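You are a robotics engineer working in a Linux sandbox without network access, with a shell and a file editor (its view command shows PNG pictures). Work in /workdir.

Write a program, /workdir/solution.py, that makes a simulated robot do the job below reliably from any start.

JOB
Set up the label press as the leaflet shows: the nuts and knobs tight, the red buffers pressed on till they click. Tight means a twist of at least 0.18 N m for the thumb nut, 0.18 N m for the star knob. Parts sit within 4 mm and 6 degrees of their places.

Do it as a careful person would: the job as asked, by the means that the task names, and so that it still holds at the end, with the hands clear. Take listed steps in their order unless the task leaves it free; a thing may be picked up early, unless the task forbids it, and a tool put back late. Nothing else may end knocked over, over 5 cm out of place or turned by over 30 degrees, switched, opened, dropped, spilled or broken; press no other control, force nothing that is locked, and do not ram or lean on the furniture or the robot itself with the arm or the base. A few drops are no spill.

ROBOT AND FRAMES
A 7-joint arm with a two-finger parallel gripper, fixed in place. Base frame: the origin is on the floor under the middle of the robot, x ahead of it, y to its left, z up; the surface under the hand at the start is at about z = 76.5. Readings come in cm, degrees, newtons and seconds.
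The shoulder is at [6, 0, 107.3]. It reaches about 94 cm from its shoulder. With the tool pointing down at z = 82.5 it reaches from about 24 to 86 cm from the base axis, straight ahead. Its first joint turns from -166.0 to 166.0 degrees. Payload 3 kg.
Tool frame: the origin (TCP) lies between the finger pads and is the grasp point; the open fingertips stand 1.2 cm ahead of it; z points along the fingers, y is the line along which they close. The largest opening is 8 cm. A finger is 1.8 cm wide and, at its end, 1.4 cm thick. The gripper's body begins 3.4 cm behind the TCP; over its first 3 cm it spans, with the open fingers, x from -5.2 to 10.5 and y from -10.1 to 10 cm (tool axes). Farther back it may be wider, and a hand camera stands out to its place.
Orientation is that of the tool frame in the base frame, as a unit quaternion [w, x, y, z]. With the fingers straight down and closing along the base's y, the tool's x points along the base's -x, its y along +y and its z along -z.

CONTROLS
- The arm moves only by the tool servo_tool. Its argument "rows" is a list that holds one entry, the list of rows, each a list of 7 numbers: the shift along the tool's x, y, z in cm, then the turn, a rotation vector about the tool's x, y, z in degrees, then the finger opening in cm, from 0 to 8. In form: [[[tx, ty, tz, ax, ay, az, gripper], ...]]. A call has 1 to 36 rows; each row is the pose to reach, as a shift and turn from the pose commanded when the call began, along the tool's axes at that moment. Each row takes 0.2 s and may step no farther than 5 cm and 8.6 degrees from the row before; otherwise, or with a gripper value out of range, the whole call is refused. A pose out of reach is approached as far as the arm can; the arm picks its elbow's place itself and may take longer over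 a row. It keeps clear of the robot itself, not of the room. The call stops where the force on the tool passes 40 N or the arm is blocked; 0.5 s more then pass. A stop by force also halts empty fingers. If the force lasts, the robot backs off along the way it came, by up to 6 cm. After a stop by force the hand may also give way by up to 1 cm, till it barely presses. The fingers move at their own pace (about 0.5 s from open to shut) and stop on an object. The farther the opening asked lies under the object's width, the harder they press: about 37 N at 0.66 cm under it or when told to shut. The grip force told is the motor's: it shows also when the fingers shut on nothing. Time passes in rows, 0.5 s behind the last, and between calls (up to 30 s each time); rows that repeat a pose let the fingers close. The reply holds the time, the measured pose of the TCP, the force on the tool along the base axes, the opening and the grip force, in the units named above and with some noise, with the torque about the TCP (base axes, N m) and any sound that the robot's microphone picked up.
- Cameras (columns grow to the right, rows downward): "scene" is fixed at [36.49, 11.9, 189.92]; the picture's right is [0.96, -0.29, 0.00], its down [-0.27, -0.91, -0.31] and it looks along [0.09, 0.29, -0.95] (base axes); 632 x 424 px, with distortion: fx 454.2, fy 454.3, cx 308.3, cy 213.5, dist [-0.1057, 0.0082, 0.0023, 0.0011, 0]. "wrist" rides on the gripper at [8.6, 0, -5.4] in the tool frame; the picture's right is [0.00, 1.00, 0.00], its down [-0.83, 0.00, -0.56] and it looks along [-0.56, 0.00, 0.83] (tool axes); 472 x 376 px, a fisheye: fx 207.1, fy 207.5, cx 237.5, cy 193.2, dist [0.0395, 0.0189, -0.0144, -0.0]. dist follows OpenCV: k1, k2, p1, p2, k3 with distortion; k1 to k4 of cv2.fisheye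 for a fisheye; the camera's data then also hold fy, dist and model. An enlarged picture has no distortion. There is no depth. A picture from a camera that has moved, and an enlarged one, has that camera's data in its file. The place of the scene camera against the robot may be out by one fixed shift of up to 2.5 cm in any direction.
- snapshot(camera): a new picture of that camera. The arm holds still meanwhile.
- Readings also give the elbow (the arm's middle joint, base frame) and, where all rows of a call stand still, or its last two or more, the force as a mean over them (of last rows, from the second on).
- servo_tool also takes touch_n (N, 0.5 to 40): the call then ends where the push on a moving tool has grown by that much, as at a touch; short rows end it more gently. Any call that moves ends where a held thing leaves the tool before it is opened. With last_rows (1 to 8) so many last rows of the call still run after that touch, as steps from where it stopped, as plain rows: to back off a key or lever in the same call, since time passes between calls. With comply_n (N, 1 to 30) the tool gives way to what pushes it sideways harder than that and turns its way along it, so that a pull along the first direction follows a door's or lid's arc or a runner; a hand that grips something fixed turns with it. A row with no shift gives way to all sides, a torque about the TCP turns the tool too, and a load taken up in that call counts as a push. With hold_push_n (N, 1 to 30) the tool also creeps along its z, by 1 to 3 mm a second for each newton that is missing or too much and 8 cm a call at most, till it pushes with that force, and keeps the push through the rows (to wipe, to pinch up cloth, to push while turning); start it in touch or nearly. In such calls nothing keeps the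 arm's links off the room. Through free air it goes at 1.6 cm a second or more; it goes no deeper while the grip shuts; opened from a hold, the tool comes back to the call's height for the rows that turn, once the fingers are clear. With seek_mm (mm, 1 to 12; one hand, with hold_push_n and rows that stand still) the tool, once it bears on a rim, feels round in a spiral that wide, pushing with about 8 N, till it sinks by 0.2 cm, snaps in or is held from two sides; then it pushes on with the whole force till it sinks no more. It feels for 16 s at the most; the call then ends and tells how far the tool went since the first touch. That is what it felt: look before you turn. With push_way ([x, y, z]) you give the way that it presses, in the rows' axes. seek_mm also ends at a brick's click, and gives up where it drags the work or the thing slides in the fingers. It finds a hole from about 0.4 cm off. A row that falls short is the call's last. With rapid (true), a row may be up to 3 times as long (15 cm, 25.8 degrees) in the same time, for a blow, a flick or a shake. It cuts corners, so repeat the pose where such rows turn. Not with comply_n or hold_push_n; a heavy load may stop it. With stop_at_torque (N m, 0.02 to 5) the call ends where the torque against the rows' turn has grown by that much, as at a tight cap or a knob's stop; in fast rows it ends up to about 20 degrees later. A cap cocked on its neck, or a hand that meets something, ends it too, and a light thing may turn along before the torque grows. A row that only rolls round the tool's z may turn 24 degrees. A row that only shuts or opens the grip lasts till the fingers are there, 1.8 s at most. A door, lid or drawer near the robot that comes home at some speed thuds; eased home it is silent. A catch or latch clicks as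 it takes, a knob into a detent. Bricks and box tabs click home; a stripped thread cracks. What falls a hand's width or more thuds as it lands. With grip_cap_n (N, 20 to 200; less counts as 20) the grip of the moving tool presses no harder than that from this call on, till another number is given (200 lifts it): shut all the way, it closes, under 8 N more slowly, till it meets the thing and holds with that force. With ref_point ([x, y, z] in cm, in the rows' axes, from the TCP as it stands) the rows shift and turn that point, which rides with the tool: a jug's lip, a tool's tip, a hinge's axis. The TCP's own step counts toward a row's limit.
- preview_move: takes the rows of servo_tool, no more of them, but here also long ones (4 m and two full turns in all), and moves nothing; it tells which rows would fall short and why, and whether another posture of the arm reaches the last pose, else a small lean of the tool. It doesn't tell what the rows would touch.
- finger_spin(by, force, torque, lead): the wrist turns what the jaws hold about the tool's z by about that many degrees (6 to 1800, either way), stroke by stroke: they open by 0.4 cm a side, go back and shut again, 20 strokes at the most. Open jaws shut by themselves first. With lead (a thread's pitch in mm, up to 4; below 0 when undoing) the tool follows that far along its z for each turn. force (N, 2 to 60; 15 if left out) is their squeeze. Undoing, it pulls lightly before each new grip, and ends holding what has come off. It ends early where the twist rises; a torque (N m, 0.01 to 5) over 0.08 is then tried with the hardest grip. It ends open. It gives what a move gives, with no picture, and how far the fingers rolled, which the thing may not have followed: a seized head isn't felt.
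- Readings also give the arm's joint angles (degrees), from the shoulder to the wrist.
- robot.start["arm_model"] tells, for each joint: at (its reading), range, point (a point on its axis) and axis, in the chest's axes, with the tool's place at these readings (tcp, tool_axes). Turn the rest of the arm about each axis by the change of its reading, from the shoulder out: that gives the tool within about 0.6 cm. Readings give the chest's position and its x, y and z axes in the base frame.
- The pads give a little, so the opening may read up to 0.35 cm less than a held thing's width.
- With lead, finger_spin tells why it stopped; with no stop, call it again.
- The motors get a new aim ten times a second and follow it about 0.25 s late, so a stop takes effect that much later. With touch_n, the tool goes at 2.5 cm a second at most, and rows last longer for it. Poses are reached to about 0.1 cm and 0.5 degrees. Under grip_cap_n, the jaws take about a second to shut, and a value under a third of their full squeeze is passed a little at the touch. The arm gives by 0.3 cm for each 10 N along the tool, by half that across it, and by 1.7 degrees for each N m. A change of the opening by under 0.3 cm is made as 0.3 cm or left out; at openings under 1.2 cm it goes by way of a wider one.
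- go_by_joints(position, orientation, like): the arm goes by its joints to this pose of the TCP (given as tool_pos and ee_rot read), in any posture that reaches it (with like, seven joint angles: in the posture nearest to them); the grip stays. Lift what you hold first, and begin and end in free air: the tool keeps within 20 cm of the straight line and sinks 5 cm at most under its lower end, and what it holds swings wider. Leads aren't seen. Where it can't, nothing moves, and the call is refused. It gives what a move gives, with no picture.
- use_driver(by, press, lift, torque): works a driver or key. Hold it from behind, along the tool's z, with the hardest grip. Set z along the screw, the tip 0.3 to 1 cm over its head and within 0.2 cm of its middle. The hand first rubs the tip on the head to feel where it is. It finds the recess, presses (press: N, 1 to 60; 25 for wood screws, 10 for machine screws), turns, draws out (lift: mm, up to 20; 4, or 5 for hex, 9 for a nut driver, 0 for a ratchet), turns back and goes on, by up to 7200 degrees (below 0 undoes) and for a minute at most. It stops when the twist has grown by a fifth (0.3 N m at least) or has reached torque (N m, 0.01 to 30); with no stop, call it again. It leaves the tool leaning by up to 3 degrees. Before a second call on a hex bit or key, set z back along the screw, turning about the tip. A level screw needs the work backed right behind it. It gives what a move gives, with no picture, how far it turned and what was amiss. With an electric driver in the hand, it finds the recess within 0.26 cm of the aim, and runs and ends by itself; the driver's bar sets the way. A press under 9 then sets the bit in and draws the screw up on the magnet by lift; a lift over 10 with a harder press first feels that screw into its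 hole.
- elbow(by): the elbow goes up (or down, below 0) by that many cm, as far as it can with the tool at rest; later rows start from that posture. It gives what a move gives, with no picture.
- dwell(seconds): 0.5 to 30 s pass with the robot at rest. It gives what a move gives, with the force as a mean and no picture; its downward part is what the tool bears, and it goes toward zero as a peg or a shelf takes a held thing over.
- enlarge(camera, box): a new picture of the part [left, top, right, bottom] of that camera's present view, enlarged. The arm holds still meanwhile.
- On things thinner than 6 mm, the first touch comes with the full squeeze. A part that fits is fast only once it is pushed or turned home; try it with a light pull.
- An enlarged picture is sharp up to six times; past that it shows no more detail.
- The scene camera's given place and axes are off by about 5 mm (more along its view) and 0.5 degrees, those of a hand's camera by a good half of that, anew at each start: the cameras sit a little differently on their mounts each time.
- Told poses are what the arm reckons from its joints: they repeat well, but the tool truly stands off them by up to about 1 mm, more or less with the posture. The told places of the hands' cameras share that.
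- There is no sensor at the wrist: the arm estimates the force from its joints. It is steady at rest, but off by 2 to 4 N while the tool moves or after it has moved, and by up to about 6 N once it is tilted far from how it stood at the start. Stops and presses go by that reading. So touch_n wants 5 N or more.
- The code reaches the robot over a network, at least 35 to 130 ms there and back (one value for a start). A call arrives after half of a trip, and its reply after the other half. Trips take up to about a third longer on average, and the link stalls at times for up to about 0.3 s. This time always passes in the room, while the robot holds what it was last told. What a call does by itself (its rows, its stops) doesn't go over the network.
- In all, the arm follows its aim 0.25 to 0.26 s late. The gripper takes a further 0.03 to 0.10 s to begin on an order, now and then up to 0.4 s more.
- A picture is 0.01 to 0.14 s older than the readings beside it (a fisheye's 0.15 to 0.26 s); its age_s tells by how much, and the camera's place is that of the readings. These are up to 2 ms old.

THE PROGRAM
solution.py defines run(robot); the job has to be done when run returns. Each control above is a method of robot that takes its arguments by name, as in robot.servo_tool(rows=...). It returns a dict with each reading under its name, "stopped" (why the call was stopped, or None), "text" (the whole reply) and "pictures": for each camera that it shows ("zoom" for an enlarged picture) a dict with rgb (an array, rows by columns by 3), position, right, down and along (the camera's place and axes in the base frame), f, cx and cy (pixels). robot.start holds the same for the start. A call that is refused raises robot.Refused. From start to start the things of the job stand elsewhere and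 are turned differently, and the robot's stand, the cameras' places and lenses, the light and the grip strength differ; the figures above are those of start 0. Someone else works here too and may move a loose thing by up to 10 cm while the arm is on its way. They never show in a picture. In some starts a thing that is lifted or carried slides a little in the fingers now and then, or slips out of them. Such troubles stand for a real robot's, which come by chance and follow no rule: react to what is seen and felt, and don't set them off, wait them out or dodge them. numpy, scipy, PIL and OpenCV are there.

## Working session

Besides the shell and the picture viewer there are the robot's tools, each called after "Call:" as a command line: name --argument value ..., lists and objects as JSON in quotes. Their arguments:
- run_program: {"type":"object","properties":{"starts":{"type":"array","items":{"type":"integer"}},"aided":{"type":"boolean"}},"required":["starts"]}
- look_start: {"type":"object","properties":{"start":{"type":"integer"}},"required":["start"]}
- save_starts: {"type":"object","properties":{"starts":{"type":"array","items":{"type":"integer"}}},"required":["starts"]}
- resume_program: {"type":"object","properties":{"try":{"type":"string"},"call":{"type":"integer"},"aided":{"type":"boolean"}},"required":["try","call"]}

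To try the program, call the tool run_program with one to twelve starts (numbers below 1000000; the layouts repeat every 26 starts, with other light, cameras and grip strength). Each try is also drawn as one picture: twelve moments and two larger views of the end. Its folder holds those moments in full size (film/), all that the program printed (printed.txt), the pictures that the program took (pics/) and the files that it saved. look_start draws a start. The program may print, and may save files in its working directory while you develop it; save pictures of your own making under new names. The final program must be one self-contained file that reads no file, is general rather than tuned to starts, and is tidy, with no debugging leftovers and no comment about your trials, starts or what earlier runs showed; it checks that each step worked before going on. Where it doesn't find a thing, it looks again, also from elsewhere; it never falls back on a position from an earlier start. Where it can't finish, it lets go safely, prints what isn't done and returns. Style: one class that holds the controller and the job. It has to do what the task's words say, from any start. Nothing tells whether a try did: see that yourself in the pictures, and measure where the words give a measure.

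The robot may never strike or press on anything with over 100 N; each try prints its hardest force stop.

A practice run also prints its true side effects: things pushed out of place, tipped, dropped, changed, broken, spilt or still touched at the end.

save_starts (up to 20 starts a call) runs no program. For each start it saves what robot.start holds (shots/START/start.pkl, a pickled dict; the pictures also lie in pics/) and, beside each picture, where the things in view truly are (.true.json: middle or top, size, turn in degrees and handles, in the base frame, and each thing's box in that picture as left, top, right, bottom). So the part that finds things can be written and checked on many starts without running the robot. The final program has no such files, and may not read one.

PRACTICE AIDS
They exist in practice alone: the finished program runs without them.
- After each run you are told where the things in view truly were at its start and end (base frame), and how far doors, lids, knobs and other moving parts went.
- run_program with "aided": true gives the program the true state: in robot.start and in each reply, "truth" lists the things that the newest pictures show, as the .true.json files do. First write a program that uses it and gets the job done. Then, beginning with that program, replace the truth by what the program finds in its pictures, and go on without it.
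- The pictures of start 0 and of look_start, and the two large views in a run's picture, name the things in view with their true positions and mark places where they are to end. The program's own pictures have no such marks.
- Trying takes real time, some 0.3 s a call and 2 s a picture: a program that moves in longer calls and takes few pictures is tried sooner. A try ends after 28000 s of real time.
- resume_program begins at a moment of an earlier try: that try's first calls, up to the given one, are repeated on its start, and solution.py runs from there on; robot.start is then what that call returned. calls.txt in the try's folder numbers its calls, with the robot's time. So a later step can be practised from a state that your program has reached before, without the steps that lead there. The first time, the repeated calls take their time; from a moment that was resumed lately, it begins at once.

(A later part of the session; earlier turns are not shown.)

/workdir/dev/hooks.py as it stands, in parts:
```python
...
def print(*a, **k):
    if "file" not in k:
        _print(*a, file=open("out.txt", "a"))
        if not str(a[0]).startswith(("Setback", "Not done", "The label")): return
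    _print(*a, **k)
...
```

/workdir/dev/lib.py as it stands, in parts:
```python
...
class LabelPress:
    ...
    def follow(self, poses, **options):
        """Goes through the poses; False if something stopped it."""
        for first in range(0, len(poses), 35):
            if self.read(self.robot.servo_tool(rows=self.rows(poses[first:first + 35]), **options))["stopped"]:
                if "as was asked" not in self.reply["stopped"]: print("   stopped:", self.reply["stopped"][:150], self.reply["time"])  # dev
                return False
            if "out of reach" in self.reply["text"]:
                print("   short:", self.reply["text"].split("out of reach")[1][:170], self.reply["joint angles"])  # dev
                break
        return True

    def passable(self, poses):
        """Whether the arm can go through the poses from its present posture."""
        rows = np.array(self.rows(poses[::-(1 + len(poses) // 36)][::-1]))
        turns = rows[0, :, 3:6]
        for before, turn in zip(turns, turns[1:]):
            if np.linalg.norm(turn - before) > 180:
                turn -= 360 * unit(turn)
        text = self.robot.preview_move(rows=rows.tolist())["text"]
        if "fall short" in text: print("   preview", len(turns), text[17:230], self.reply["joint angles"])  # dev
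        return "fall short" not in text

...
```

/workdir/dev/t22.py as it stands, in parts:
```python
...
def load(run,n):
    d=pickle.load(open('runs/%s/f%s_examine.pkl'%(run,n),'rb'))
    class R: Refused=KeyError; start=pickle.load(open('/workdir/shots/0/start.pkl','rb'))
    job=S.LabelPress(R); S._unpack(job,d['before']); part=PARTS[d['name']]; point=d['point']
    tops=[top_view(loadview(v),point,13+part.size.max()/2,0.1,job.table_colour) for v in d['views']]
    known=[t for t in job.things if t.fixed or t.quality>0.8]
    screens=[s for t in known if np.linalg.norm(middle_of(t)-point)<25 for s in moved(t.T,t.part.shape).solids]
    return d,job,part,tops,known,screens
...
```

Call:
run_program --starts '[45,182,183,184,185,186,187,188,189,190,191,192]'

```text
start 45: the program ran to its end; ended at 1495 s after 849 calls; force stops 0; side effects: none; picture: runs/036_start45/film.png
truly, at the start (base frame, cm): bearing block middle [91.7, -22.8, 76.0], turned -8.0 degrees; bearing strap middle [53.5, -26.1, 75.0], turned 73.0 degrees; guide peg middle [75.2, 11.4, 75.2], turned 103.0 degrees; bearing block middle [43.7, -30.4, 76.0], turned -133.0 degrees; bearing strap middle [66.4, -34.7, 75.0], turned -70.0 degrees; guide peg middle [80.8, -32.6, 77.2], turned 3.0 degrees; hinge arm middle [52.7, 36.0, 76.4], turned -82.0 degrees; label platen middle [65.4, -23.4, 75.3], turned -120.0 degrees; label screen middle [74.1, 41.4, 75.3], turned -6.0 degrees; screen clamp middle [42.3, 49.7, 75.0], turned 97.0 degrees; label squeegee middle [79.9, -18.1, 77.2], turned 87.0 degrees; sealed ink pot middle [55.1, -42.0, 76.6], turned 145.0 degrees; thumb nut middle [65.7, -43.9, 75.2], turned 26.0 degrees; rubber buffer middle [73.9, -42.3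, 75.4], turned -147.0 degrees; thumb nut middle [45.0, -19.9, 75.2], turned -151.0 degrees; rubber buffer middle [51.2, -19.8, 75.4], turned 15.0 degrees
truly, at the end (base frame, cm): bearing block middle [68.5, 13.5, 78.0], turned -90.0 degrees; bearing strap middle [68.5, -3.6, 80.0], turned 90.0 degrees; guide peg middle [58.0, 35.0, 75.2], turned -150.0 degrees; bearing block middle [68.5, -3.6, 78.0], turned -90.0 degrees; bearing strap middle [68.5, 13.5, 80.0], turned -90.0 degrees; guide peg middle [53.0, -5.8, 77.8], turned -27.0 degrees; hinge arm middle [65.8, 4.8, 79.6], turned -90.0 degrees; label platen middle [56.0, 4.9, 77.3], turned -90.0 degrees; label screen middle [74.1, 41.4, 75.3], turned -6.0 degrees; screen clamp middle [42.3, 49.7, 75.0], turned 97.0 degrees; label squeegee middle [79.9, -18.1, 77.2], turned 87.0 degrees; sealed ink pot middle [55.1, -42.0, 76.6], turned 145.0 degrees; thumb nut middle [70.4, -3.5, 81.2], turned 57.0 degrees; rubber buffer middle [48.5, 12.0, 77.4], turned -101.0 degrees; thumb nut middle [70.4, 13.5, 81.2], turned -104.0 degrees; rubber buffer middle [48.5, -2.0, 77.4], turned 30.0 degrees
Setback: the squeegee is not where it was
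Not done: peg, screen, clamp, knob, knob, pot, squeegee

start 182: the program ran to its end; ended at 1535 s after 681 calls; force stops 1, the hardest at 40 N; side effects: none; picture: runs/036_start182/film.png
truly, at the start (base frame, cm): bearing block middle [61.4, 51.8, 76.0], turned 68.0 degrees; bearing strap middle [69.8, 1.9, 75.0], turned -103.0 degrees; guide peg middle [64.7, 32.5, 77.2], turned -33.0 degrees; bearing block middle [66.7, 23.2, 76.0], turned -10.0 degrees; bearing strap middle [86.8, 35.6, 75.0], turned 89.0 degrees; guide peg middle [47.4, 61.1, 77.2], turned -95.0 degrees; hinge arm middle [6.4, 70.4, 76.4], turned -52.0 degrees; label platen middle [57.2, 27.0, 75.3], turned 56.0 degrees; label screen middle [23.5, 83.1, 75.3], turned -115.0 degrees; screen clamp middle [7.3, 55.9, 75.0], turned -66.0 degrees; label squeegee middle [70.1, 15.9, 77.2], turned -149.0 degrees; sealed ink pot middle [72.2, 44.7, 76.6], turned 18.0 degrees; thumb nut middle [22.1, 38.2, 75.2], turned 50.0 degrees; rubber buffer middle [31.0, 29.9, 75.4], turned 84.0 degrees; thumb nut middle [77.6, 7.0, 75.2], turned -170.0 degrees; rubber buffer middle [45.1, 21.1, 75.4], turned 155.0 degrees
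truly, at the end (base frame, cm): bearing block middle [50.9, 45.9, 78.0], turned 135.0 degrees; bearing strap middle [50.9, 45.9, 80.0], turned -45.0 degrees; guide peg middle [41.6, 33.3, 77.8], turned -18.0 degrees; bearing block middle [38.8, 58.0, 78.0], turned -45.0 degrees; bearing strap middle [38.9, 57.9, 80.0], turned -45.0 degrees; guide peg middle [26.2, 48.7, 77.8], turned -80.0 degrees; hinge arm middle [43.1, 50.0, 79.6], turned -45.0 degrees; label screen middle [36.1, 43.1, 79.2], turned -46.0 degrees; screen clamp middle [41.5, 48.3, 80.4], turned -45.0 degrees; label squeegee middle [46.7, 32.3, 79.2], turned -135.0 degrees; sealed ink pot middle [25.2, 53.9, 78.6], turned 48.0 degrees; thumb nut middle [40.2, 59.3, 81.2], turned 68.0 degrees; thumb nut middle [52.2, 47.3, 81.3], turned -50.0 degrees; star knob middle [44.0, 45.9, 81.8], turned 13.0 degrees; star knob middle [39.0, 50.9, 81.8], turned -172.0 degrees; peg stand middle [71.4, 34.0, 75.4], turned -45.0 degrees
The label press is set up.

start 183: the program ran to its end; ended at 1511 s after 657 calls; force stops 0; side effects: none; picture: runs/036_start183/film.png
truly, at the start (base frame, cm): bearing block middle [78.0, 37.8, 76.0], turned 52.0 degrees; bearing strap middle [55.4, 6.9, 75.0], turned 58.0 degrees; guide peg middle [44.1, 17.9, 77.2], turned -166.0 degrees; bearing block middle [47.7, 23.2, 76.0], turned -155.0 degrees; bearing strap middle [71.3, 8.9, 75.0], turned -73.0 degrees; guide peg middle [67.8, 23.1, 77.2], turned 166.0 degrees; hinge arm middle [6.2, 62.4, 76.4], turned -45.0 degrees; label platen middle [57.6, 15.2, 75.3], turned -50.0 degrees; label screen middle [17.9, 82.2, 75.3], turned 156.0 degrees; screen clamp middle [3.6, 53.1,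 75.0], turned -45.0 degrees; label squeegee middle [70.1, 40.8, 77.2], turned -136.0 degrees; sealed ink pot middle [81.7, 13.2, 76.6], turned 162.0 degrees; thumb nut middle [31.5, 21.1, 75.2], turned 147.0 degrees; rubber buffer middle [68.4, 3.5, 75.4], turned -146.0 degrees; thumb nut middle [64.3, 0.3, 75.2], turned -111.0 degrees; rubber buffer middle [54.6, 29.7, 75.4], turned 86.0 degrees
truly, at the end (base frame, cm): bearing block middle [35.3, 54.4, 78.0], turned 135.0 degrees; bearing strap middle [35.3, 54.5, 80.0], turned 135.0 degrees; guide peg middle [38.1, 29.8, 77.8], turned -151.0 degrees; bearing block middle [47.3, 42.4, 78.0], turned 135.0 degrees; bearing strap middle [47.4, 42.5, 80.0], turned -45.0 degrees; guide peg middle [22.7, 45.1, 77.8], turned -149.0 degrees; hinge arm middle [39.5, 46.5, 79.6], turned -45.0 degrees; label screen middle [32.7, 39.7, 79.1], turned -45.0 degrees; screen clamp middle [38.0, 44.9, 80.4], turned -45.0 degrees; label squeegee middle [43.4, 28.9, 79.2], turned -135.0 degrees; sealed ink pot middle [21.7, 50.2, 78.6], turned -136.0 degrees; thumb nut middle [36.7, 55.8, 81.2], turned 165.0 degrees; thumb nut middle [48.7, 43.8, 81.2], turned -68.0 degrees; star knob middle [35.5, 47.4, 81.8], turned 112.0 degrees; star knob middle [40.4, 42.5, 81.8], turned 6.0 degrees; peg stand middle [67.9, 30.4, 75.4], turned -45.0 degrees
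The label press is set up.

start 184: the program ran to its end; ended at 1578 s after 676 calls; force stops 1, the hardest at 40 N; side effects: none; picture: runs/036_start184/film.png
truly, at the start (base frame, cm): bearing block middle [85.7, 27.4, 76.0], turned 41.0 degrees; bearing strap middle [69.9, -9.1, 75.0], turned 164.0 degrees; guide peg middle [81.0, 10.1, 77.2], turned -121.0 degrees; bearing block middle [70.5, 35.2, 76.0], turned -136.0 degrees; bearing strap middle [57.1, 17.6, 75.0], turned -113.0 degrees; guide peg middle [65.6, 39.4, 77.2], turned 69.0 degrees; hinge arm middle [17.7, 47.3, 76.4], turned 24.0 degrees; label platen middle [68.5, 18.4, 75.3], turned -40.0 degrees; label screen middle [27.8, 72.4, 75.3], turned 23.0 degrees; screen clamp middle [1.5, 60.4, 75.0], turned -79.0 degrees; label squeegee middle [76.2, -1.5, 77.2], turned -137.0 degrees; sealed ink pot middle [87.3, 11.6, 76.6], turned -170.0 degrees; thumb nut middle [48.9, 10.4, 75.2], turned 70.0 degrees; rubber buffer middle [53.7, 12.2, 75.4], turned -114.0 degrees; thumb nut middle [67.5, -1.6, 75.2], turned -52.0 degrees; rubber buffer middle [43.5, 7.1, 75.4], turned 23.0 degrees
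truly, at the end (base frame, cm): bearing block middle [54.4, 35.3, 78.0], turned 135.0 degrees; bearing strap middle [42.4, 47.4, 80.0], turned -45.0 degrees; guide peg middle [45.2, 22.7, 77.8], turned -106.0 degrees; bearing block middle [42.4, 47.4, 78.0], turned 135.0 degrees; bearing strap middle [54.4, 35.3, 80.0], turned -45.0 degrees; guide peg middle [29.8, 38.1, 77.8], turned 101.0 degrees; hinge arm middle [46.5, 39.5, 79.6], turned -45.0 degrees; label screen middle [39.6, 32.7, 79.1], turned -45.0 degrees; screen clamp middle [44.9, 38.0, 80.4], turned -45.0 degrees; label squeegee middle [50.3, 21.7, 79.2], turned -135.0 degrees; sealed ink pot middle [28.8, 43.1, 78.6], turned -110.0 degrees; thumb nut middle [55.8, 36.7, 81.2], turned 111.0 degrees; thumb nut middle [43.8, 48.7, 81.2], turned 36.0 degrees; star knob middle [47.3, 35.5, 81.8], turned -107.0 degrees; star knob middle [42.4, 40.4, 81.8], turned 116.0 degrees; peg stand middle [74.9, 23.4, 75.4], turned -45.0 degrees
The label press is set up.

start 185: the program ran to its end; ended at 1748 s after 784 calls; force stops 0; side effects: none; picture: runs/036_start185/film.png
truly, at the start (base frame, cm): bearing block middle [46.0, 16.7, 76.0], turned 180.0 degrees; bearing strap middle [52.3, 22.7, 75.0], turned 132.0 degrees; guide peg middle [61.9, 43.6, 77.2], turned -114.0 degrees; bearing block middle [49.6, 8.4, 76.0], turned -72.0 degrees; bearing strap middle [80.0, 31.7, 75.0], turned -106.0 degrees; guide peg middle [45.0, 61.2, 77.2], turned 10.0 degrees; hinge arm middle [5.1, 65.4, 76.4], turned -44.0 degrees; label platen middle [61.3, 27.3, 75.3], turned -41.0 degrees; label screen middle [27.2, 81.4, 75.3], turned 71.0 degrees; screen clamp middle [-1.8,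 58.0, 75.0], turned -15.0 degrees; label squeegee middle [69.8, 2.4, 77.2], turned -156.0 degrees; sealed ink pot middle [66.4, 15.9, 76.6], turned 74.0 degrees; thumb nut middle [53.2, 49.4, 75.2], turned -59.0 degrees; rubber buffer middle [39.5, 13.8, 75.4], turned 7.0 degrees; thumb nut middle [43.2, 22.1, 75.2], turned 137.0 degrees; rubber buffer middle [74.8, 44.3, 75.4], turned -163.0 degrees
truly, at the end (base frame, cm): bearing block middle [35.3, 54.4, 78.0], turned 134.0 degrees; bearing strap middle [47.4, 42.4, 80.0], turned 135.0 degrees; guide peg middle [38.1, 29.8, 77.8], turned -84.0 degrees; bearing block middle [47.4, 42.4, 78.0], turned -45.0 degrees; bearing strap middle [35.3, 54.4, 80.0], turned -45.0 degrees; guide peg middle [22.7, 45.2, 77.8], turned 18.0 degrees; hinge arm middle [39.5, 46.5, 79.6], turned -45.0 degrees; label screen middle [32.6, 39.7, 79.1], turned -45.0 degrees; screen clamp middle [38.0, 44.9, 80.4], turned -46.0 degrees; label squeegee middle [43.2, 28.8, 79.2], turned -135.0 degrees; sealed ink pot middle [21.9, 50.5, 78.6], turned 133.0 degrees; thumb nut middle [36.7, 55.8, 81.2], turned -88.0 degrees; thumb nut middle [48.7, 43.8, 81.2], turned -145.0 degrees; star knob middle [40.4, 42.4, 81.8], turned 172.0 degrees; star knob middle [35.5, 47.4, 81.8], turned -35.0 degrees; peg stand middle [67.9, 30.4, 75.4], turned -45.0 degrees
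Setback: the buffer did not go on
The label press is set up.

start 186: the program ran to its end; ended at 1430 s after 668 calls; force stops 2, the hardest at 40 N; side effects: none; picture: runs/036_start186/film.png
truly, at the start (base frame, cm): bearing block middle [53.8, 19.9, 76.0], turned -179.0 degrees; bearing strap middle [35.1, 17.6, 75.0], turned -104.0 degrees; guide peg middle [75.6, 35.9, 77.2], turned 63.0 degrees; bearing block middle [85.4, 20.6, 76.0], turned 110.0 degrees; bearing strap middle [61.9, 8.8, 75.0], turned 139.0 degrees; guide peg middle [80.2, 25.0, 77.2], turned 34.0 degrees; hinge arm middle [9.0, 61.2, 76.4], turned -57.0 degrees; label platen middle [62.5, 23.2, 75.3], turned -37.0 degrees; label screen middle [21.3, 76.0, 75.3], turned -59.0 degrees; screen clamp middle [8.5, 47.2, 75.0], turned -25.0 degrees; label squeegee middle [62.8, 42.2, 77.2], turned 103.0 degrees; sealed ink pot middle [69.0, 13.3, 76.6], turned 87.0 degrees; thumb nut middle [54.5, 9.9, 75.2], turned 15.0 degrees; rubber buffer middle [59.3, -5.8, 75.4], turned -93.0 degrees; thumb nut middle [67.5, 0.0, 75.2], turned 149.0 degrees; rubber buffer middle [77.3, 29.0, 75.4], turned 51.0 degrees
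truly, at the end (base frame, cm): bearing block middle [50.9, 38.8, 78.0], turned 135.0 degrees; bearing strap middle [38.9, 50.9, 80.0], turned -45.0 degrees; guide peg middle [41.6, 26.2, 77.8], turned 78.0 degrees; bearing block middle [38.9, 50.9, 78.0], turned 135.0 degrees; bearing strap middle [50.9, 38.9, 80.0], turned 135.0 degrees; guide peg middle [26.3, 41.6, 77.8], turned 79.0 degrees; hinge arm middle [43.1, 42.9, 79.6], turned -45.0 degrees; label screen middle [36.1, 36.1, 79.2], turned -45.0 degrees; screen clamp middle [41.5, 41.3, 80.4], turned -45.0 degrees; label squeegee middle [46.8, 25.2, 79.2], turned 45.0 degrees; sealed ink pot middle [25.5, 46.8, 78.6], turned 147.0 degrees; thumb nut middle [52.2, 40.3, 81.2], turned 55.0 degrees; thumb nut middle [40.2, 52.3, 81.2], turned -173.0 degrees; star knob middle [44.0, 38.9, 81.8], turned -58.0 degrees; star knob middle [39.0, 43.8, 81.8], turned 123.0 degrees; peg stand middle [71.4, 26.9, 75.4], turned -45.0 degrees
Setback: the block is not where it was
The label press is set up.

start 187: the program ran to its end; ended at 1524 s after 702 calls; force stops 0; side effects: none; picture: runs/036_start187/film.png
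truly, at the start (base frame, cm): bearing block middle [66.6, 17.5, 76.0], turned 5.0 degrees; bearing strap middle [57.6, 8.8, 75.0], turned -69.0 degrees; guide peg middle [76.6, 36.2, 77.2], turned -144.0 degrees; bearing block middle [92.6, 11.3, 76.0], turned 11.0 degrees; bearing strap middle [90.0, 1.6, 75.0], turned 58.0 degrees; guide peg middle [72.4, 39.9, 77.2], turned 73.0 degrees; hinge arm middle [25.9, 56.0, 76.4], turned 146.0 degrees; label platen middle [74.6, 20.2, 75.3], turned -45.0 degrees; label screen middle [34.8, 71.8, 75.3], turned -50.0 degrees; screen clamp middle [10.0, 54.2, 75.0], turned -16.0 degrees; label squeegee middle [67.4, 38.6, 77.2], turned 141.0 degrees; sealed ink pot middle [88.3, 31.9, 76.6], turned -179.0 degrees; thumb nut middle [69.7, 1.8, 75.2], turned 140.0 degrees; rubber buffer middle [75.2, 11.8, 75.4], turned -30.0 degrees; thumb nut middle [42.6, 17.3, 75.2], turned -67.0 degrees; rubber buffer middle [61.4, 14.2, 75.4], turned 35.0 degrees
truly, at the end (base frame, cm): bearing block middle [61.5, 35.3, 78.0], turned -45.0 degrees; bearing strap middle [61.5, 35.3, 80.0], turned -45.0 degrees; guide peg middle [36.9, 38.1, 77.8], turned -114.0 degrees; bearing block middle [49.5, 47.4, 78.0], turned -45.0 degrees; bearing strap middle [49.5, 47.4, 80.0], turned 135.0 degrees; guide peg middle [52.2, 22.7, 77.8], turned 102.0 degrees; hinge arm middle [53.6, 39.5, 79.6], turned -45.0 degrees; label screen middle [46.7, 32.6, 79.1], turned -46.0 degrees; screen clamp middle [52.0, 37.9, 80.4], turned -46.0 degrees; label squeegee middle [57.3, 21.8, 79.2], turned 44.0 degrees; sealed ink pot middle [35.9, 43.4, 78.6], turned 115.0 degrees; thumb nut middle [62.8, 36.7, 81.2], turned 175.0 degrees; thumb nut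 middle [50.8, 48.7, 81.2], turned -52.0 degrees; star knob middle [49.5, 40.4, 81.8], turned 18.0 degrees; star knob middle [54.4, 35.4, 81.8], turned -30.0 degrees; peg stand middle [82.0, 23.4, 75.4], turned -45.0 degrees
The label press is set up.

start 188: the program ran to its end; ended at 1660 s after 726 calls; force stops 2, the hardest at 40 N; side effects: none; picture: runs/036_start188/film.png
truly, at the start (base frame, cm): bearing block middle [66.3, -8.6, 76.0], turned 90.0 degrees; bearing strap middle [80.5, 28.1, 75.0], turned 152.0 degrees; guide peg middle [62.7, 40.6, 77.2], turned -126.0 degrees; bearing block middle [88.6, 32.7, 76.0], turned 131.0 degrees; bearing strap middle [57.4, 3.0, 75.0], turned 77.0 degrees; guide peg middle [77.2, 14.4, 77.2], turned 142.0 degrees; hinge arm middle [16.0, 53.8, 76.4], turned -40.0 degrees; label platen middle [66.0, 17.6, 75.3], turned -86.0 degrees; label screen middle [26.4, 69.6, 75.3], turned -37.0 degrees; screen clamp middle [2.3, 52.5, 75.0], turned -70.0 degrees; label squeegee middle [77.4, 0.9, 77.2], turned -123.0 degrees; sealed ink pot middle [71.4, 8.6, 76.6], turned -58.0 degrees; thumb nut middle [86.0, 21.6, 75.2], turned 155.0 degrees; rubber buffer middle [54.0, 10.6, 75.4], turned 164.0 degrees; thumb nut middle [64.7, 35.6, 75.2], turned 139.0 degrees; rubber buffer middle [66.0, 2.8, 75.4], turned 3.0 degrees
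truly, at the end (base frame, cm): bearing block middle [54.4, 35.3, 78.0], turned 135.0 degrees; bearing strap middle [42.4, 47.3, 80.0], turned 135.0 degrees; guide peg middle [29.8, 38.0, 77.8], turned 174.0 degrees; bearing block middle [42.4, 47.3, 78.0], turned 135.0 degrees; bearing strap middle [54.5, 35.4, 80.0], turned 135.0 degrees; guide peg middle [45.2, 22.7, 77.8], turned 157.0 degrees; hinge arm middle [46.5, 39.5, 79.6], turned -45.0 degrees; label screen middle [39.7, 32.6, 79.1], turned -45.0 degrees; screen clamp middle [45.0, 37.8, 80.4], turned -45.0 degrees; label squeegee middle [50.5, 21.8, 79.2], turned -135.0 degrees; sealed ink pot middle [28.9, 43.1, 78.6], turned 4.0 degrees; thumb nut middle [55.8, 36.7, 81.2], turned 82.0 degrees; thumb nut middle [43.8, 48.7, 81.2], turned -113.0 degrees; star knob middle [47.4, 35.4, 81.8], turned 130.0 degrees; star knob middle [42.5, 40.4, 81.8], turned -125.0 degrees; peg stand middle [75.0, 23.3, 75.4], turned -45.0 degrees
The label press is set up.

start 189: the program ran to its end; ended at 1470 s after 667 calls; force stops 2, the hardest at 40 N; side effects: none; picture: runs/036_start189/film.png
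truly, at the start (base frame, cm): bearing block middle [61.7, 39.2, 76.0], turned -104.0 degrees; bearing strap middle [76.7, 12.5, 75.0], turned 154.0 degrees; guide peg middle [41.7, 13.9, 77.2], turned 80.0 degrees; bearing block middle [58.4, -3.3, 76.0], turned 152.0 degrees; bearing strap middle [52.7, 0.0, 75.0], turned -64.0 degrees; guide peg middle [76.2, 36.9, 77.2], turned -86.0 degrees; hinge arm middle [7.9, 54.8, 76.4], turned -51.0 degrees; label platen middle [59.9, 17.2, 75.3], turned -53.0 degrees; label screen middle [25.1, 71.5, 75.3], turned -30.0 degrees; screen clamp middle [3.6, 47.2, 75.0], turned 130.0 degrees; label squeegee middle [77.9, 31.9, 77.2], turned -115.0 degrees; sealed ink pot middle [56.2, 7.9, 76.6], turned -15.0 degrees; thumb nut middle [51.0, 12.8, 75.2], turned -178.0 degrees; rubber buffer middle [70.4, 9.8, 75.4], turned -72.0 degrees; thumb nut middle [67.2, 4.7, 75.2], turned -36.0 degrees; rubber buffer middle [36.2, 9.2, 75.4], turned 65.0 degrees
truly, at the end (base frame, cm): bearing block middle [35.3, 47.4, 78.0], turned -45.0 degrees; bearing strap middle [35.4, 47.4, 80.0], turned 135.0 degrees; guide peg middle [38.0, 22.7, 77.8], turned 94.0 degrees; bearing block middle [47.4, 35.3, 78.0], turned 135.0 degrees; bearing strap middle [47.3, 35.3, 80.0], turned -45.0 degrees; guide peg middle [22.7, 38.1, 77.8], turned -56.0 degrees; hinge arm middle [39.5, 39.4, 79.6], turned -45.0 degrees; label screen middle [32.5, 32.6, 79.1], turned -46.0 degrees; screen clamp middle [37.9, 37.8, 80.4], turned 134.0 degrees; label squeegee middle [43.3, 21.7, 79.2], turned -135.0 degrees; sealed ink pot middle [21.7, 43.2, 78.6], turned 45.0 degrees; thumb nut middle [48.7, 36.7, 81.2], turned -155.0 degrees; thumb nut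 middle [36.7, 48.7, 81.2], turned 17.0 degrees; star knob middle [35.4, 40.4, 81.8], turned 168.0 degrees; star knob middle [40.4, 35.4, 81.8], turned 83.0 degrees; peg stand middle [67.9, 23.3, 75.4], turned -45.0 degrees
Setback: the screen is not where it was
The label press is set up.

start 190: the program ran to its end; ended at 1564 s after 696 calls; force stops 0; side effects: none; picture: runs/036_start190/film.png
truly, at the start (base frame, cm): bearing block middle [85.1, 0.2, 76.0], turned -14.0 degrees; bearing strap middle [69.0, 0.5, 75.0], turned -32.0 degrees; guide peg middle [56.0, 52.6, 77.2], turned 154.0 degrees; bearing block middle [63.7, -4.1, 76.0], turned -139.0 degrees; bearing strap middle [75.0, 7.6, 75.0], turned 139.0 degrees; guide peg middle [64.7, 39.3, 77.2], turned -81.0 degrees; hinge arm middle [14.9, 52.9, 76.4], turned -45.0 degrees; label platen middle [67.9, 15.9, 75.3], turned -60.0 degrees; label screen middle [31.9, 64.6, 75.3], turned -60.0 degrees; screen clamp middle [19.9, 30.6, 75.0], turned -51.0 degrees; label squeegee middle [76.1, -2.9, 77.2], turned 94.0 degrees; sealed ink pot middle [92.4, 19.6, 76.6], turned -69.0 degrees; thumb nut middle [60.7, 5.1, 75.2], turned 108.0 degrees; rubber buffer middle [57.7, -4.8, 75.4], turned -102.0 degrees; thumb nut middle [33.5, 20.7, 75.2], turned 144.0 degrees; rubber buffer middle [82.3, 28.9, 75.4], turned 179.0 degrees
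truly, at the end (base frame, cm): bearing block middle [45.9, 43.8, 78.0], turned -45.0 degrees; bearing strap middle [46.0, 43.8, 80.0], turned -45.0 degrees; guide peg middle [33.3, 34.5, 77.8], turned 169.0 degrees; bearing block middle [58.0, 31.8, 78.0], turned -45.0 degrees; bearing strap middle [57.9, 31.8, 80.0], turned 134.0 degrees; guide peg middle [48.6, 19.2, 77.8], turned -112.0 degrees; hinge arm middle [50.1, 35.9, 79.6], turned -45.0 degrees; label screen middle [43.2, 29.1, 79.1], turned -45.0 degrees; screen clamp middle [48.5, 34.4, 80.4], turned -45.0 degrees; label squeegee middle [53.8, 18.2, 79.2], turned 45.0 degrees; sealed ink pot middle [32.4, 39.7, 78.6], turned -133.0 degrees; thumb nut middle [59.3, 33.2, 81.2], turned 133.0 degrees; thumb nut middle [47.3, 45.2, 81.2], turned 154.0 degrees; star knob middle [51.0, 31.8, 81.8], turned -162.0 degrees; star knob middle [46.1, 36.8, 81.8], turned -100.0 degrees; peg stand middle [78.5, 19.8, 75.4], turned -45.0 degrees
Setback: the clamp is not where it was
The label press is set up.

start 191: the program ran to its end; ended at 1519 s after 697 calls; force stops 0; side effects: none; picture: runs/036_start191/film.png
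truly, at the start (base frame, cm): bearing block middle [38.6, 13.7, 76.0], turned -101.0 degrees; bearing strap middle [54.7, 9.3, 75.0], turned 52.0 degrees; guide peg middle [43.7, 55.7, 75.2], turned 137.0 degrees; bearing block middle [63.3, 0.6, 76.0], turned 5.0 degrees; bearing strap middle [67.8, 7.6, 75.0], turned 143.0 degrees; guide peg middle [67.6, 39.5, 77.2], turned 63.0 degrees; hinge arm middle [6.9, 62.5, 76.4], turned -42.0 degrees; label platen middle [58.6, 28.4, 75.3], turned 138.0 degrees; label screen middle [20.0, 71.2, 75.3], turned -43.0 degrees; screen clamp middle [6.4, 51.7, 75.0], turned -41.0 degrees; label squeegee middle [80.6, 20.6, 77.2], turned -12.0 degrees; sealed ink pot middle [61.4, 15.7, 76.6], turned 115.0 degrees; thumb nut middle [67.1, 20.6, 75.2], turned -126.0 degrees; rubber buffer middle [44.2, 9.9, 75.4], turned 37.0 degrees; thumb nut middle [48.4, 6.9, 75.2], turned 169.0 degrees; rubber buffer middle [30.3, 22.4, 75.4], turned -67.0 degrees
truly, at the end (base frame, cm): bearing block middle [47.3, 42.4, 78.0], turned -45.0 degrees; bearing strap middle [35.4, 54.5, 80.0], turned 135.0 degrees; guide peg middle [22.7, 45.2, 77.8], turned 159.0 degrees; bearing block middle [35.3, 54.4, 78.0], turned 135.0 degrees; bearing strap middle [47.4, 42.5, 80.0], turned 135.0 degrees; guide peg middle [38.1, 29.8, 77.8], turned 78.0 degrees; hinge arm middle [39.4, 46.6, 79.6], turned -45.0 degrees; label screen middle [32.5, 39.7, 79.1], turned -46.0 degrees; screen clamp middle [37.8, 44.9, 80.4], turned -46.0 degrees; label squeegee middle [43.3, 28.8, 79.2], turned 45.0 degrees; sealed ink pot middle [21.7, 50.3, 78.6], turned 176.0 degrees; thumb nut middle [36.7, 55.8, 81.2], turned 43.0 degrees; thumb nut middle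 [48.7, 43.8, 81.2], turned -169.0 degrees; star knob middle [35.4, 47.5, 81.8], turned -81.0 degrees; star knob middle [40.3, 42.5, 81.8], turned -151.0 degrees; peg stand middle [67.9, 30.4, 75.4], turned -45.0 degrees
Setback: the buffer is not where it was
The label press is set up.

start 192: the program ran to its end; ended at 1466 s after 665 calls; force stops 2, the hardest at 40 N; side effects: none; picture: runs/036_start192/film.png
truly, at the start (base frame, cm): bearing block middle [49.6, 16.2, 76.0], turned -105.0 degrees; bearing strap middle [65.3, 9.5, 75.0], turned 39.0 degrees; guide peg middle [73.3, 12.1, 77.2], turned -34.0 degrees; bearing block middle [46.5, 58.7, 76.0], turned 178.0 degrees; bearing strap middle [60.2, 0.7, 75.0], turned -112.0 degrees; guide peg middle [51.7, 27.2, 77.2], turned -19.0 degrees; hinge arm middle [4.6, 60.0, 76.4], turned -54.0 degrees; label platen middle [59.3, 29.6, 75.3], turned -44.0 degrees; label screen middle [18.1, 80.2, 75.3], turned -37.0 degrees; screen clamp middle [25.8, 67.4, 75.0], turned 41.0 degrees; label squeegee middle [74.4, 38.8, 77.2], turned 18.0 degrees; sealed ink pot middle [76.2, 18.9, 76.6], turned 56.0 degrees; thumb nut middle [53.8, 20.1, 75.2], turned 31.0 degrees; rubber buffer middle [49.2, 5.7, 75.4], turned 63.0 degrees; thumb nut middle [56.0, 46.6, 75.2], turned 64.0 degrees; rubber buffer middle [66.7, 23.3, 75.4], turned -25.0 degrees
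truly, at the end (base frame, cm): bearing block middle [47.4, 42.4, 78.0], turned -45.0 degrees; bearing strap middle [35.4, 54.4, 80.0], turned 135.0 degrees; guide peg middle [22.7, 45.2, 77.8], turned 32.0 degrees; bearing block middle [35.3, 54.4, 78.0], turned 135.0 degrees; bearing strap middle [47.4, 42.4, 80.0], turned -45.0 degrees; guide peg middle [38.1, 29.8, 77.8], turned -5.0 degrees; hinge arm middle [39.4, 46.6, 79.6], turned -45.0 degrees; label screen middle [32.5, 39.8, 79.1], turned -46.0 degrees; screen clamp middle [37.8, 45.0, 80.4], turned -46.0 degrees; label squeegee middle [43.2, 28.8, 79.2], turned 45.0 degrees; sealed ink pot middle [21.8, 50.3, 78.6], turned 115.0 degrees; thumb nut middle [48.7, 43.8, 81.2], turned 91.0 degrees; thumb nut middle [36.7, 55.8, 81.2], turned -133.0 degrees; star knob middle [35.4, 47.5, 81.8], turned -109.0 degrees; star knob middle [40.3, 42.5, 81.8], turned -160.0 degrees; peg stand middle [67.9, 30.4, 75.4], turned -45.0 degrees
The label press is set up.
```

View /workdir/runs/036_start45/film.png

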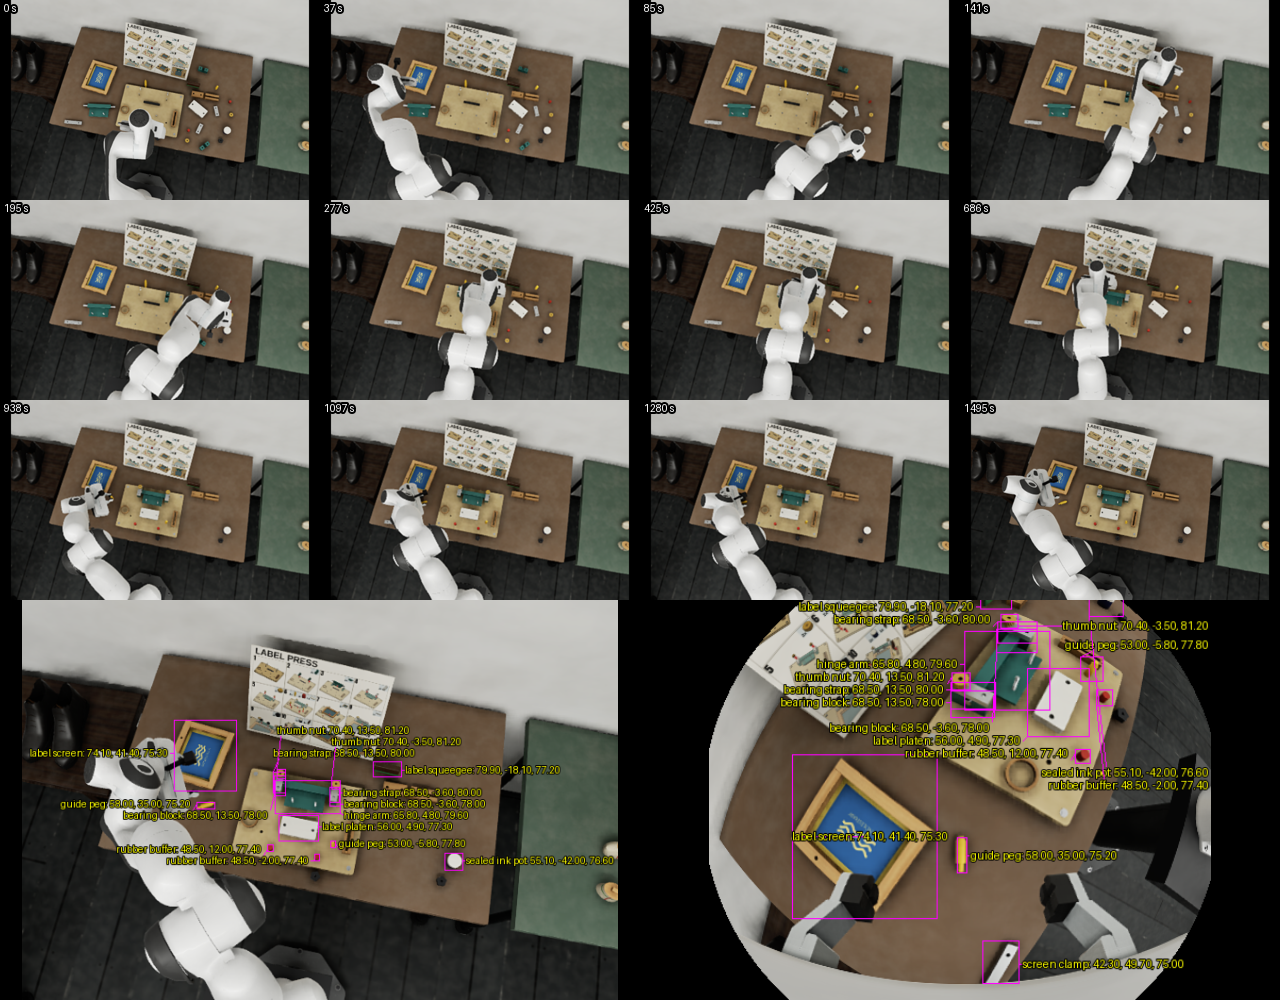

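```bash
cd /workdir && awk '{print $1,$2,$4}' runs/036_start45/calls.txt | sed -n 400,560p | tr '\n' ';' | sed 's/servo_tool/S/g; s/preview_move/p/g; s/enlarge/E/g'; echo; ls runs/036_start45/pics | grep png | tail -75 | tr '\n' ' '
```

```text
400 856.2 S;401 857.6 S;402 859.5 S;403 861.1 S;404 862.3 S;405 862.4 E;406 863.2 p;407 866.3 S;408 866.4 E;409 869.5 p;410 875.9 S;411 875.9 E;412 877.4 S;413 877.5 p;414 879.9 S;415 879.9 E;416 882.2 p;417 884.4 S;418 884.5 E;419 886.4 p;420 889.9 S;421 890.0 E;422 892.2 S;423 893.6 S;424 895.0 S;425 895.2 p;426 899.7 S;427 899.8 E;428 901.0 p;429 903.2 S;430 906.0 S;431 907.4 S;432 909.0 S;433 910.6 S;434 910.9 p;435 913.1 S;436 913.1 E;437 915.5 p;438 923.2 S;439 923.3 E;440 925.6 S;441 926.9 S;442 928.3 S;443 928.5 p;444 936.1 S;445 938.3 S;446 938.4 E;447 939.1 p;448 941.3 S;449 943.5 S;450 944.9 S;451 946.7 S;452 948.1 S;453 950.0 p;454 952.8 S;455 952.8 E;456 955.0 p;457 957.8 S;458 957.9 E;459 960.1 S;460 961.5 S;461 962.9 S;462 963.0 p;463 965.4 S;464 965.5 E;465 965.6 p;466 967.8 S;467 970.4 S;468 971.8 S;469 973.4 S;470 974.7 S;471 975.1 p;472 977.2 S;473 977.3 E;474 980.1 p;475 982.9 S;476 983.0 E;477 985.2 S;478 986.6 S;479 988.0 S;480 988.1 p;481 990.3 S;482 990.4 E;483 990.7 p;484 992.6 S;485 995.2 S;486 996.5 S;487 998.1 S;488 999.5 S;489 999.8 p;490 1002.2 S;491 1002.2 E;492 1005.0 p;493 1007.3 S;494 1007.5 E;495 1009.5 S;496 1010.9 S;497 1012.3 S;498 1012.5 p;499 1014.7 S;500 1014.7 E;501 1014.9 p;502 1016.9 S;503 1019.4 S;504 1020.8 S;505 1022.4 S;506 1023.9 S;507 1024.3 p;508 1026.5 S;509 1026.5 E;510 1029.3 p;511 1031.9 S;512 1031.9 E;513 1034.2 S;514 1035.5 S;515 1036.9 S;516 1037.1 p;517 1039.3 S;518 1039.4 E;519 1039.6 p;520 1041.5 S;521 1044.1 S;522 1045.5 S;523 1047.1 S;524 1048.5 S;525 1048.9 p;526 1051.3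 S;527 1051.4 E;528 1054.2 p;529 1056.6 S;530 1056.7 E;531 1058.9 S;532 1060.3 S;533 1061.6 S;534 1061.8 p;535 1064.0 S;536 1064.1 E;537 1064.3 p;538 1066.5 S;539 1068.8 S;540 1070.4 S;541 1072.0 S;542 1073.4 S;543 1073.7 p;544 1075.9 S;545 1075.9 E;546 1078.8 p;547 1081.2 S;548 1081.2 E;549 1083.5 S;550 1084.9 S;551 1086.2 S;552 1086.4 p;553 1088.7 S;554 1088.8 E;555 1088.9 p;556 1091.1 S;557 1093.8 S;558 1095.6 S;559 1097.2 S;560 1098.6 S;
454_zoom.png 457_zoom.png 461_zoom.png 464_zoom.png 468_zoom.png 474_zoom.png 483_zoom.png 486_zoom.png 494_zoom.png 503_zoom.png 506_zoom.png 512_zoom.png 521_zoom.png 524_zoom.png 531_zoom.png 540_zoom.png 543_zoom.png 549_zoom.png 558_zoom.png 561_zoom.png 567_zoom.png 577_zoom.png 580_zoom.png 586_zoom.png 595_zoom.png 598_zoom.png 604_zoom.png 614_zoom.png 617_zoom.png 623_zoom.png 632_zoom.png 635_zoom.png 641_zoom.png 650_zoom.png 654_zoom.png 660_zoom.png 669_zoom.png 672_zoom.png 678_zoom.png 687_zoom.png 690_zoom.png 696_zoom.png 706_zoom.png 709_zoom.png 715_zoom.png 724_zoom.png 727_zoom.png 733_zoom.png 742_zoom.png 745_zoom.png 752_zoom.png 761_zoom.png 764_zoom.png 770_zoom.png 779_zoom.png 782_zoom.png 788_zoom.png 797_zoom.png 801_zoom.png 807_zoom.png 816_zoom.png 819_zoom.png 825_zoom.png 834_zoom.png 837_zoom.png 843_zoom.png 853_zoom.png 856_zoom.png 862_zoom.png 871_zoom.png 874_zoom.png 880_zoom.png 889_zoom.png 892_zoom.png 898_zoom.png 
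```

```bash
cd /workdir && python3 - <<'E'
import cv2,numpy as np,glob,json
ns=[454,457,461,464,468,474,483,486,494,503,506,512,521,524,531,540]
ims=[]
for n in ns:
    im=cv2.resize(cv2.imread('runs/036_start45/pics/%d_zoom.png'%n),(320,320)); j=json.load(open('runs/036_start45/pics/%d_zoom.json'%n))
    cv2.putText(im,str(n),(4,18),0,0.6,(0,255,255),2); ims.append(im)
    print(n,np.round(j['position'],1),np.round(j['along'],2))
cv2.imwrite('dev/m1.png',np.vstack([np.hstack(ims[i:i+4]) for i in range(0,16,4)]))
E
```

```text
454 [75.4 11.3 98.6] [ 0.17 -0.3  -0.94]
457 [73.6  7.7 88.2] [ 0.    0.57 -0.82]
461 [ 73.6  16.4 106.4] [ 0.    0.34 -0.94]
464 [75.4 11.3 98.6] [ 0.    0.34 -0.94]
468 [70.2  8.1 85.6] [ 0.36  0.19 -0.91]
474 [63.9 23.8 85. ] [-0.2   0.35 -0.91]
483 [61.2 28.9 98.4] [-0.17  0.3  -0.94]
486 [54.7 38.6 81. ] [ 0.42 -0.7  -0.58]
494 [59.5 31.6 90.9] [ 0.29 -0.51 -0.81]
503 [ 61.2  28.9 100.9] [-0.17  0.3  -0.94]
506 [63.4 24.1 88.2] [ 0.   -0.02 -1.  ]
512 [60.3 30.9 87.6] [ 0.01 -0.01 -1.  ]
521 [58.1 34.9 98.5] [-0.17  0.3  -0.94]
524 [59.9 31.5 88.6] [ 0.05 -0.09 -1.  ]
531 [60.  31.7 88. ] [ 0.05 -0.09 -0.99]
540 [58.1 35.1 98.6] [-0.17  0.29 -0.94]
```

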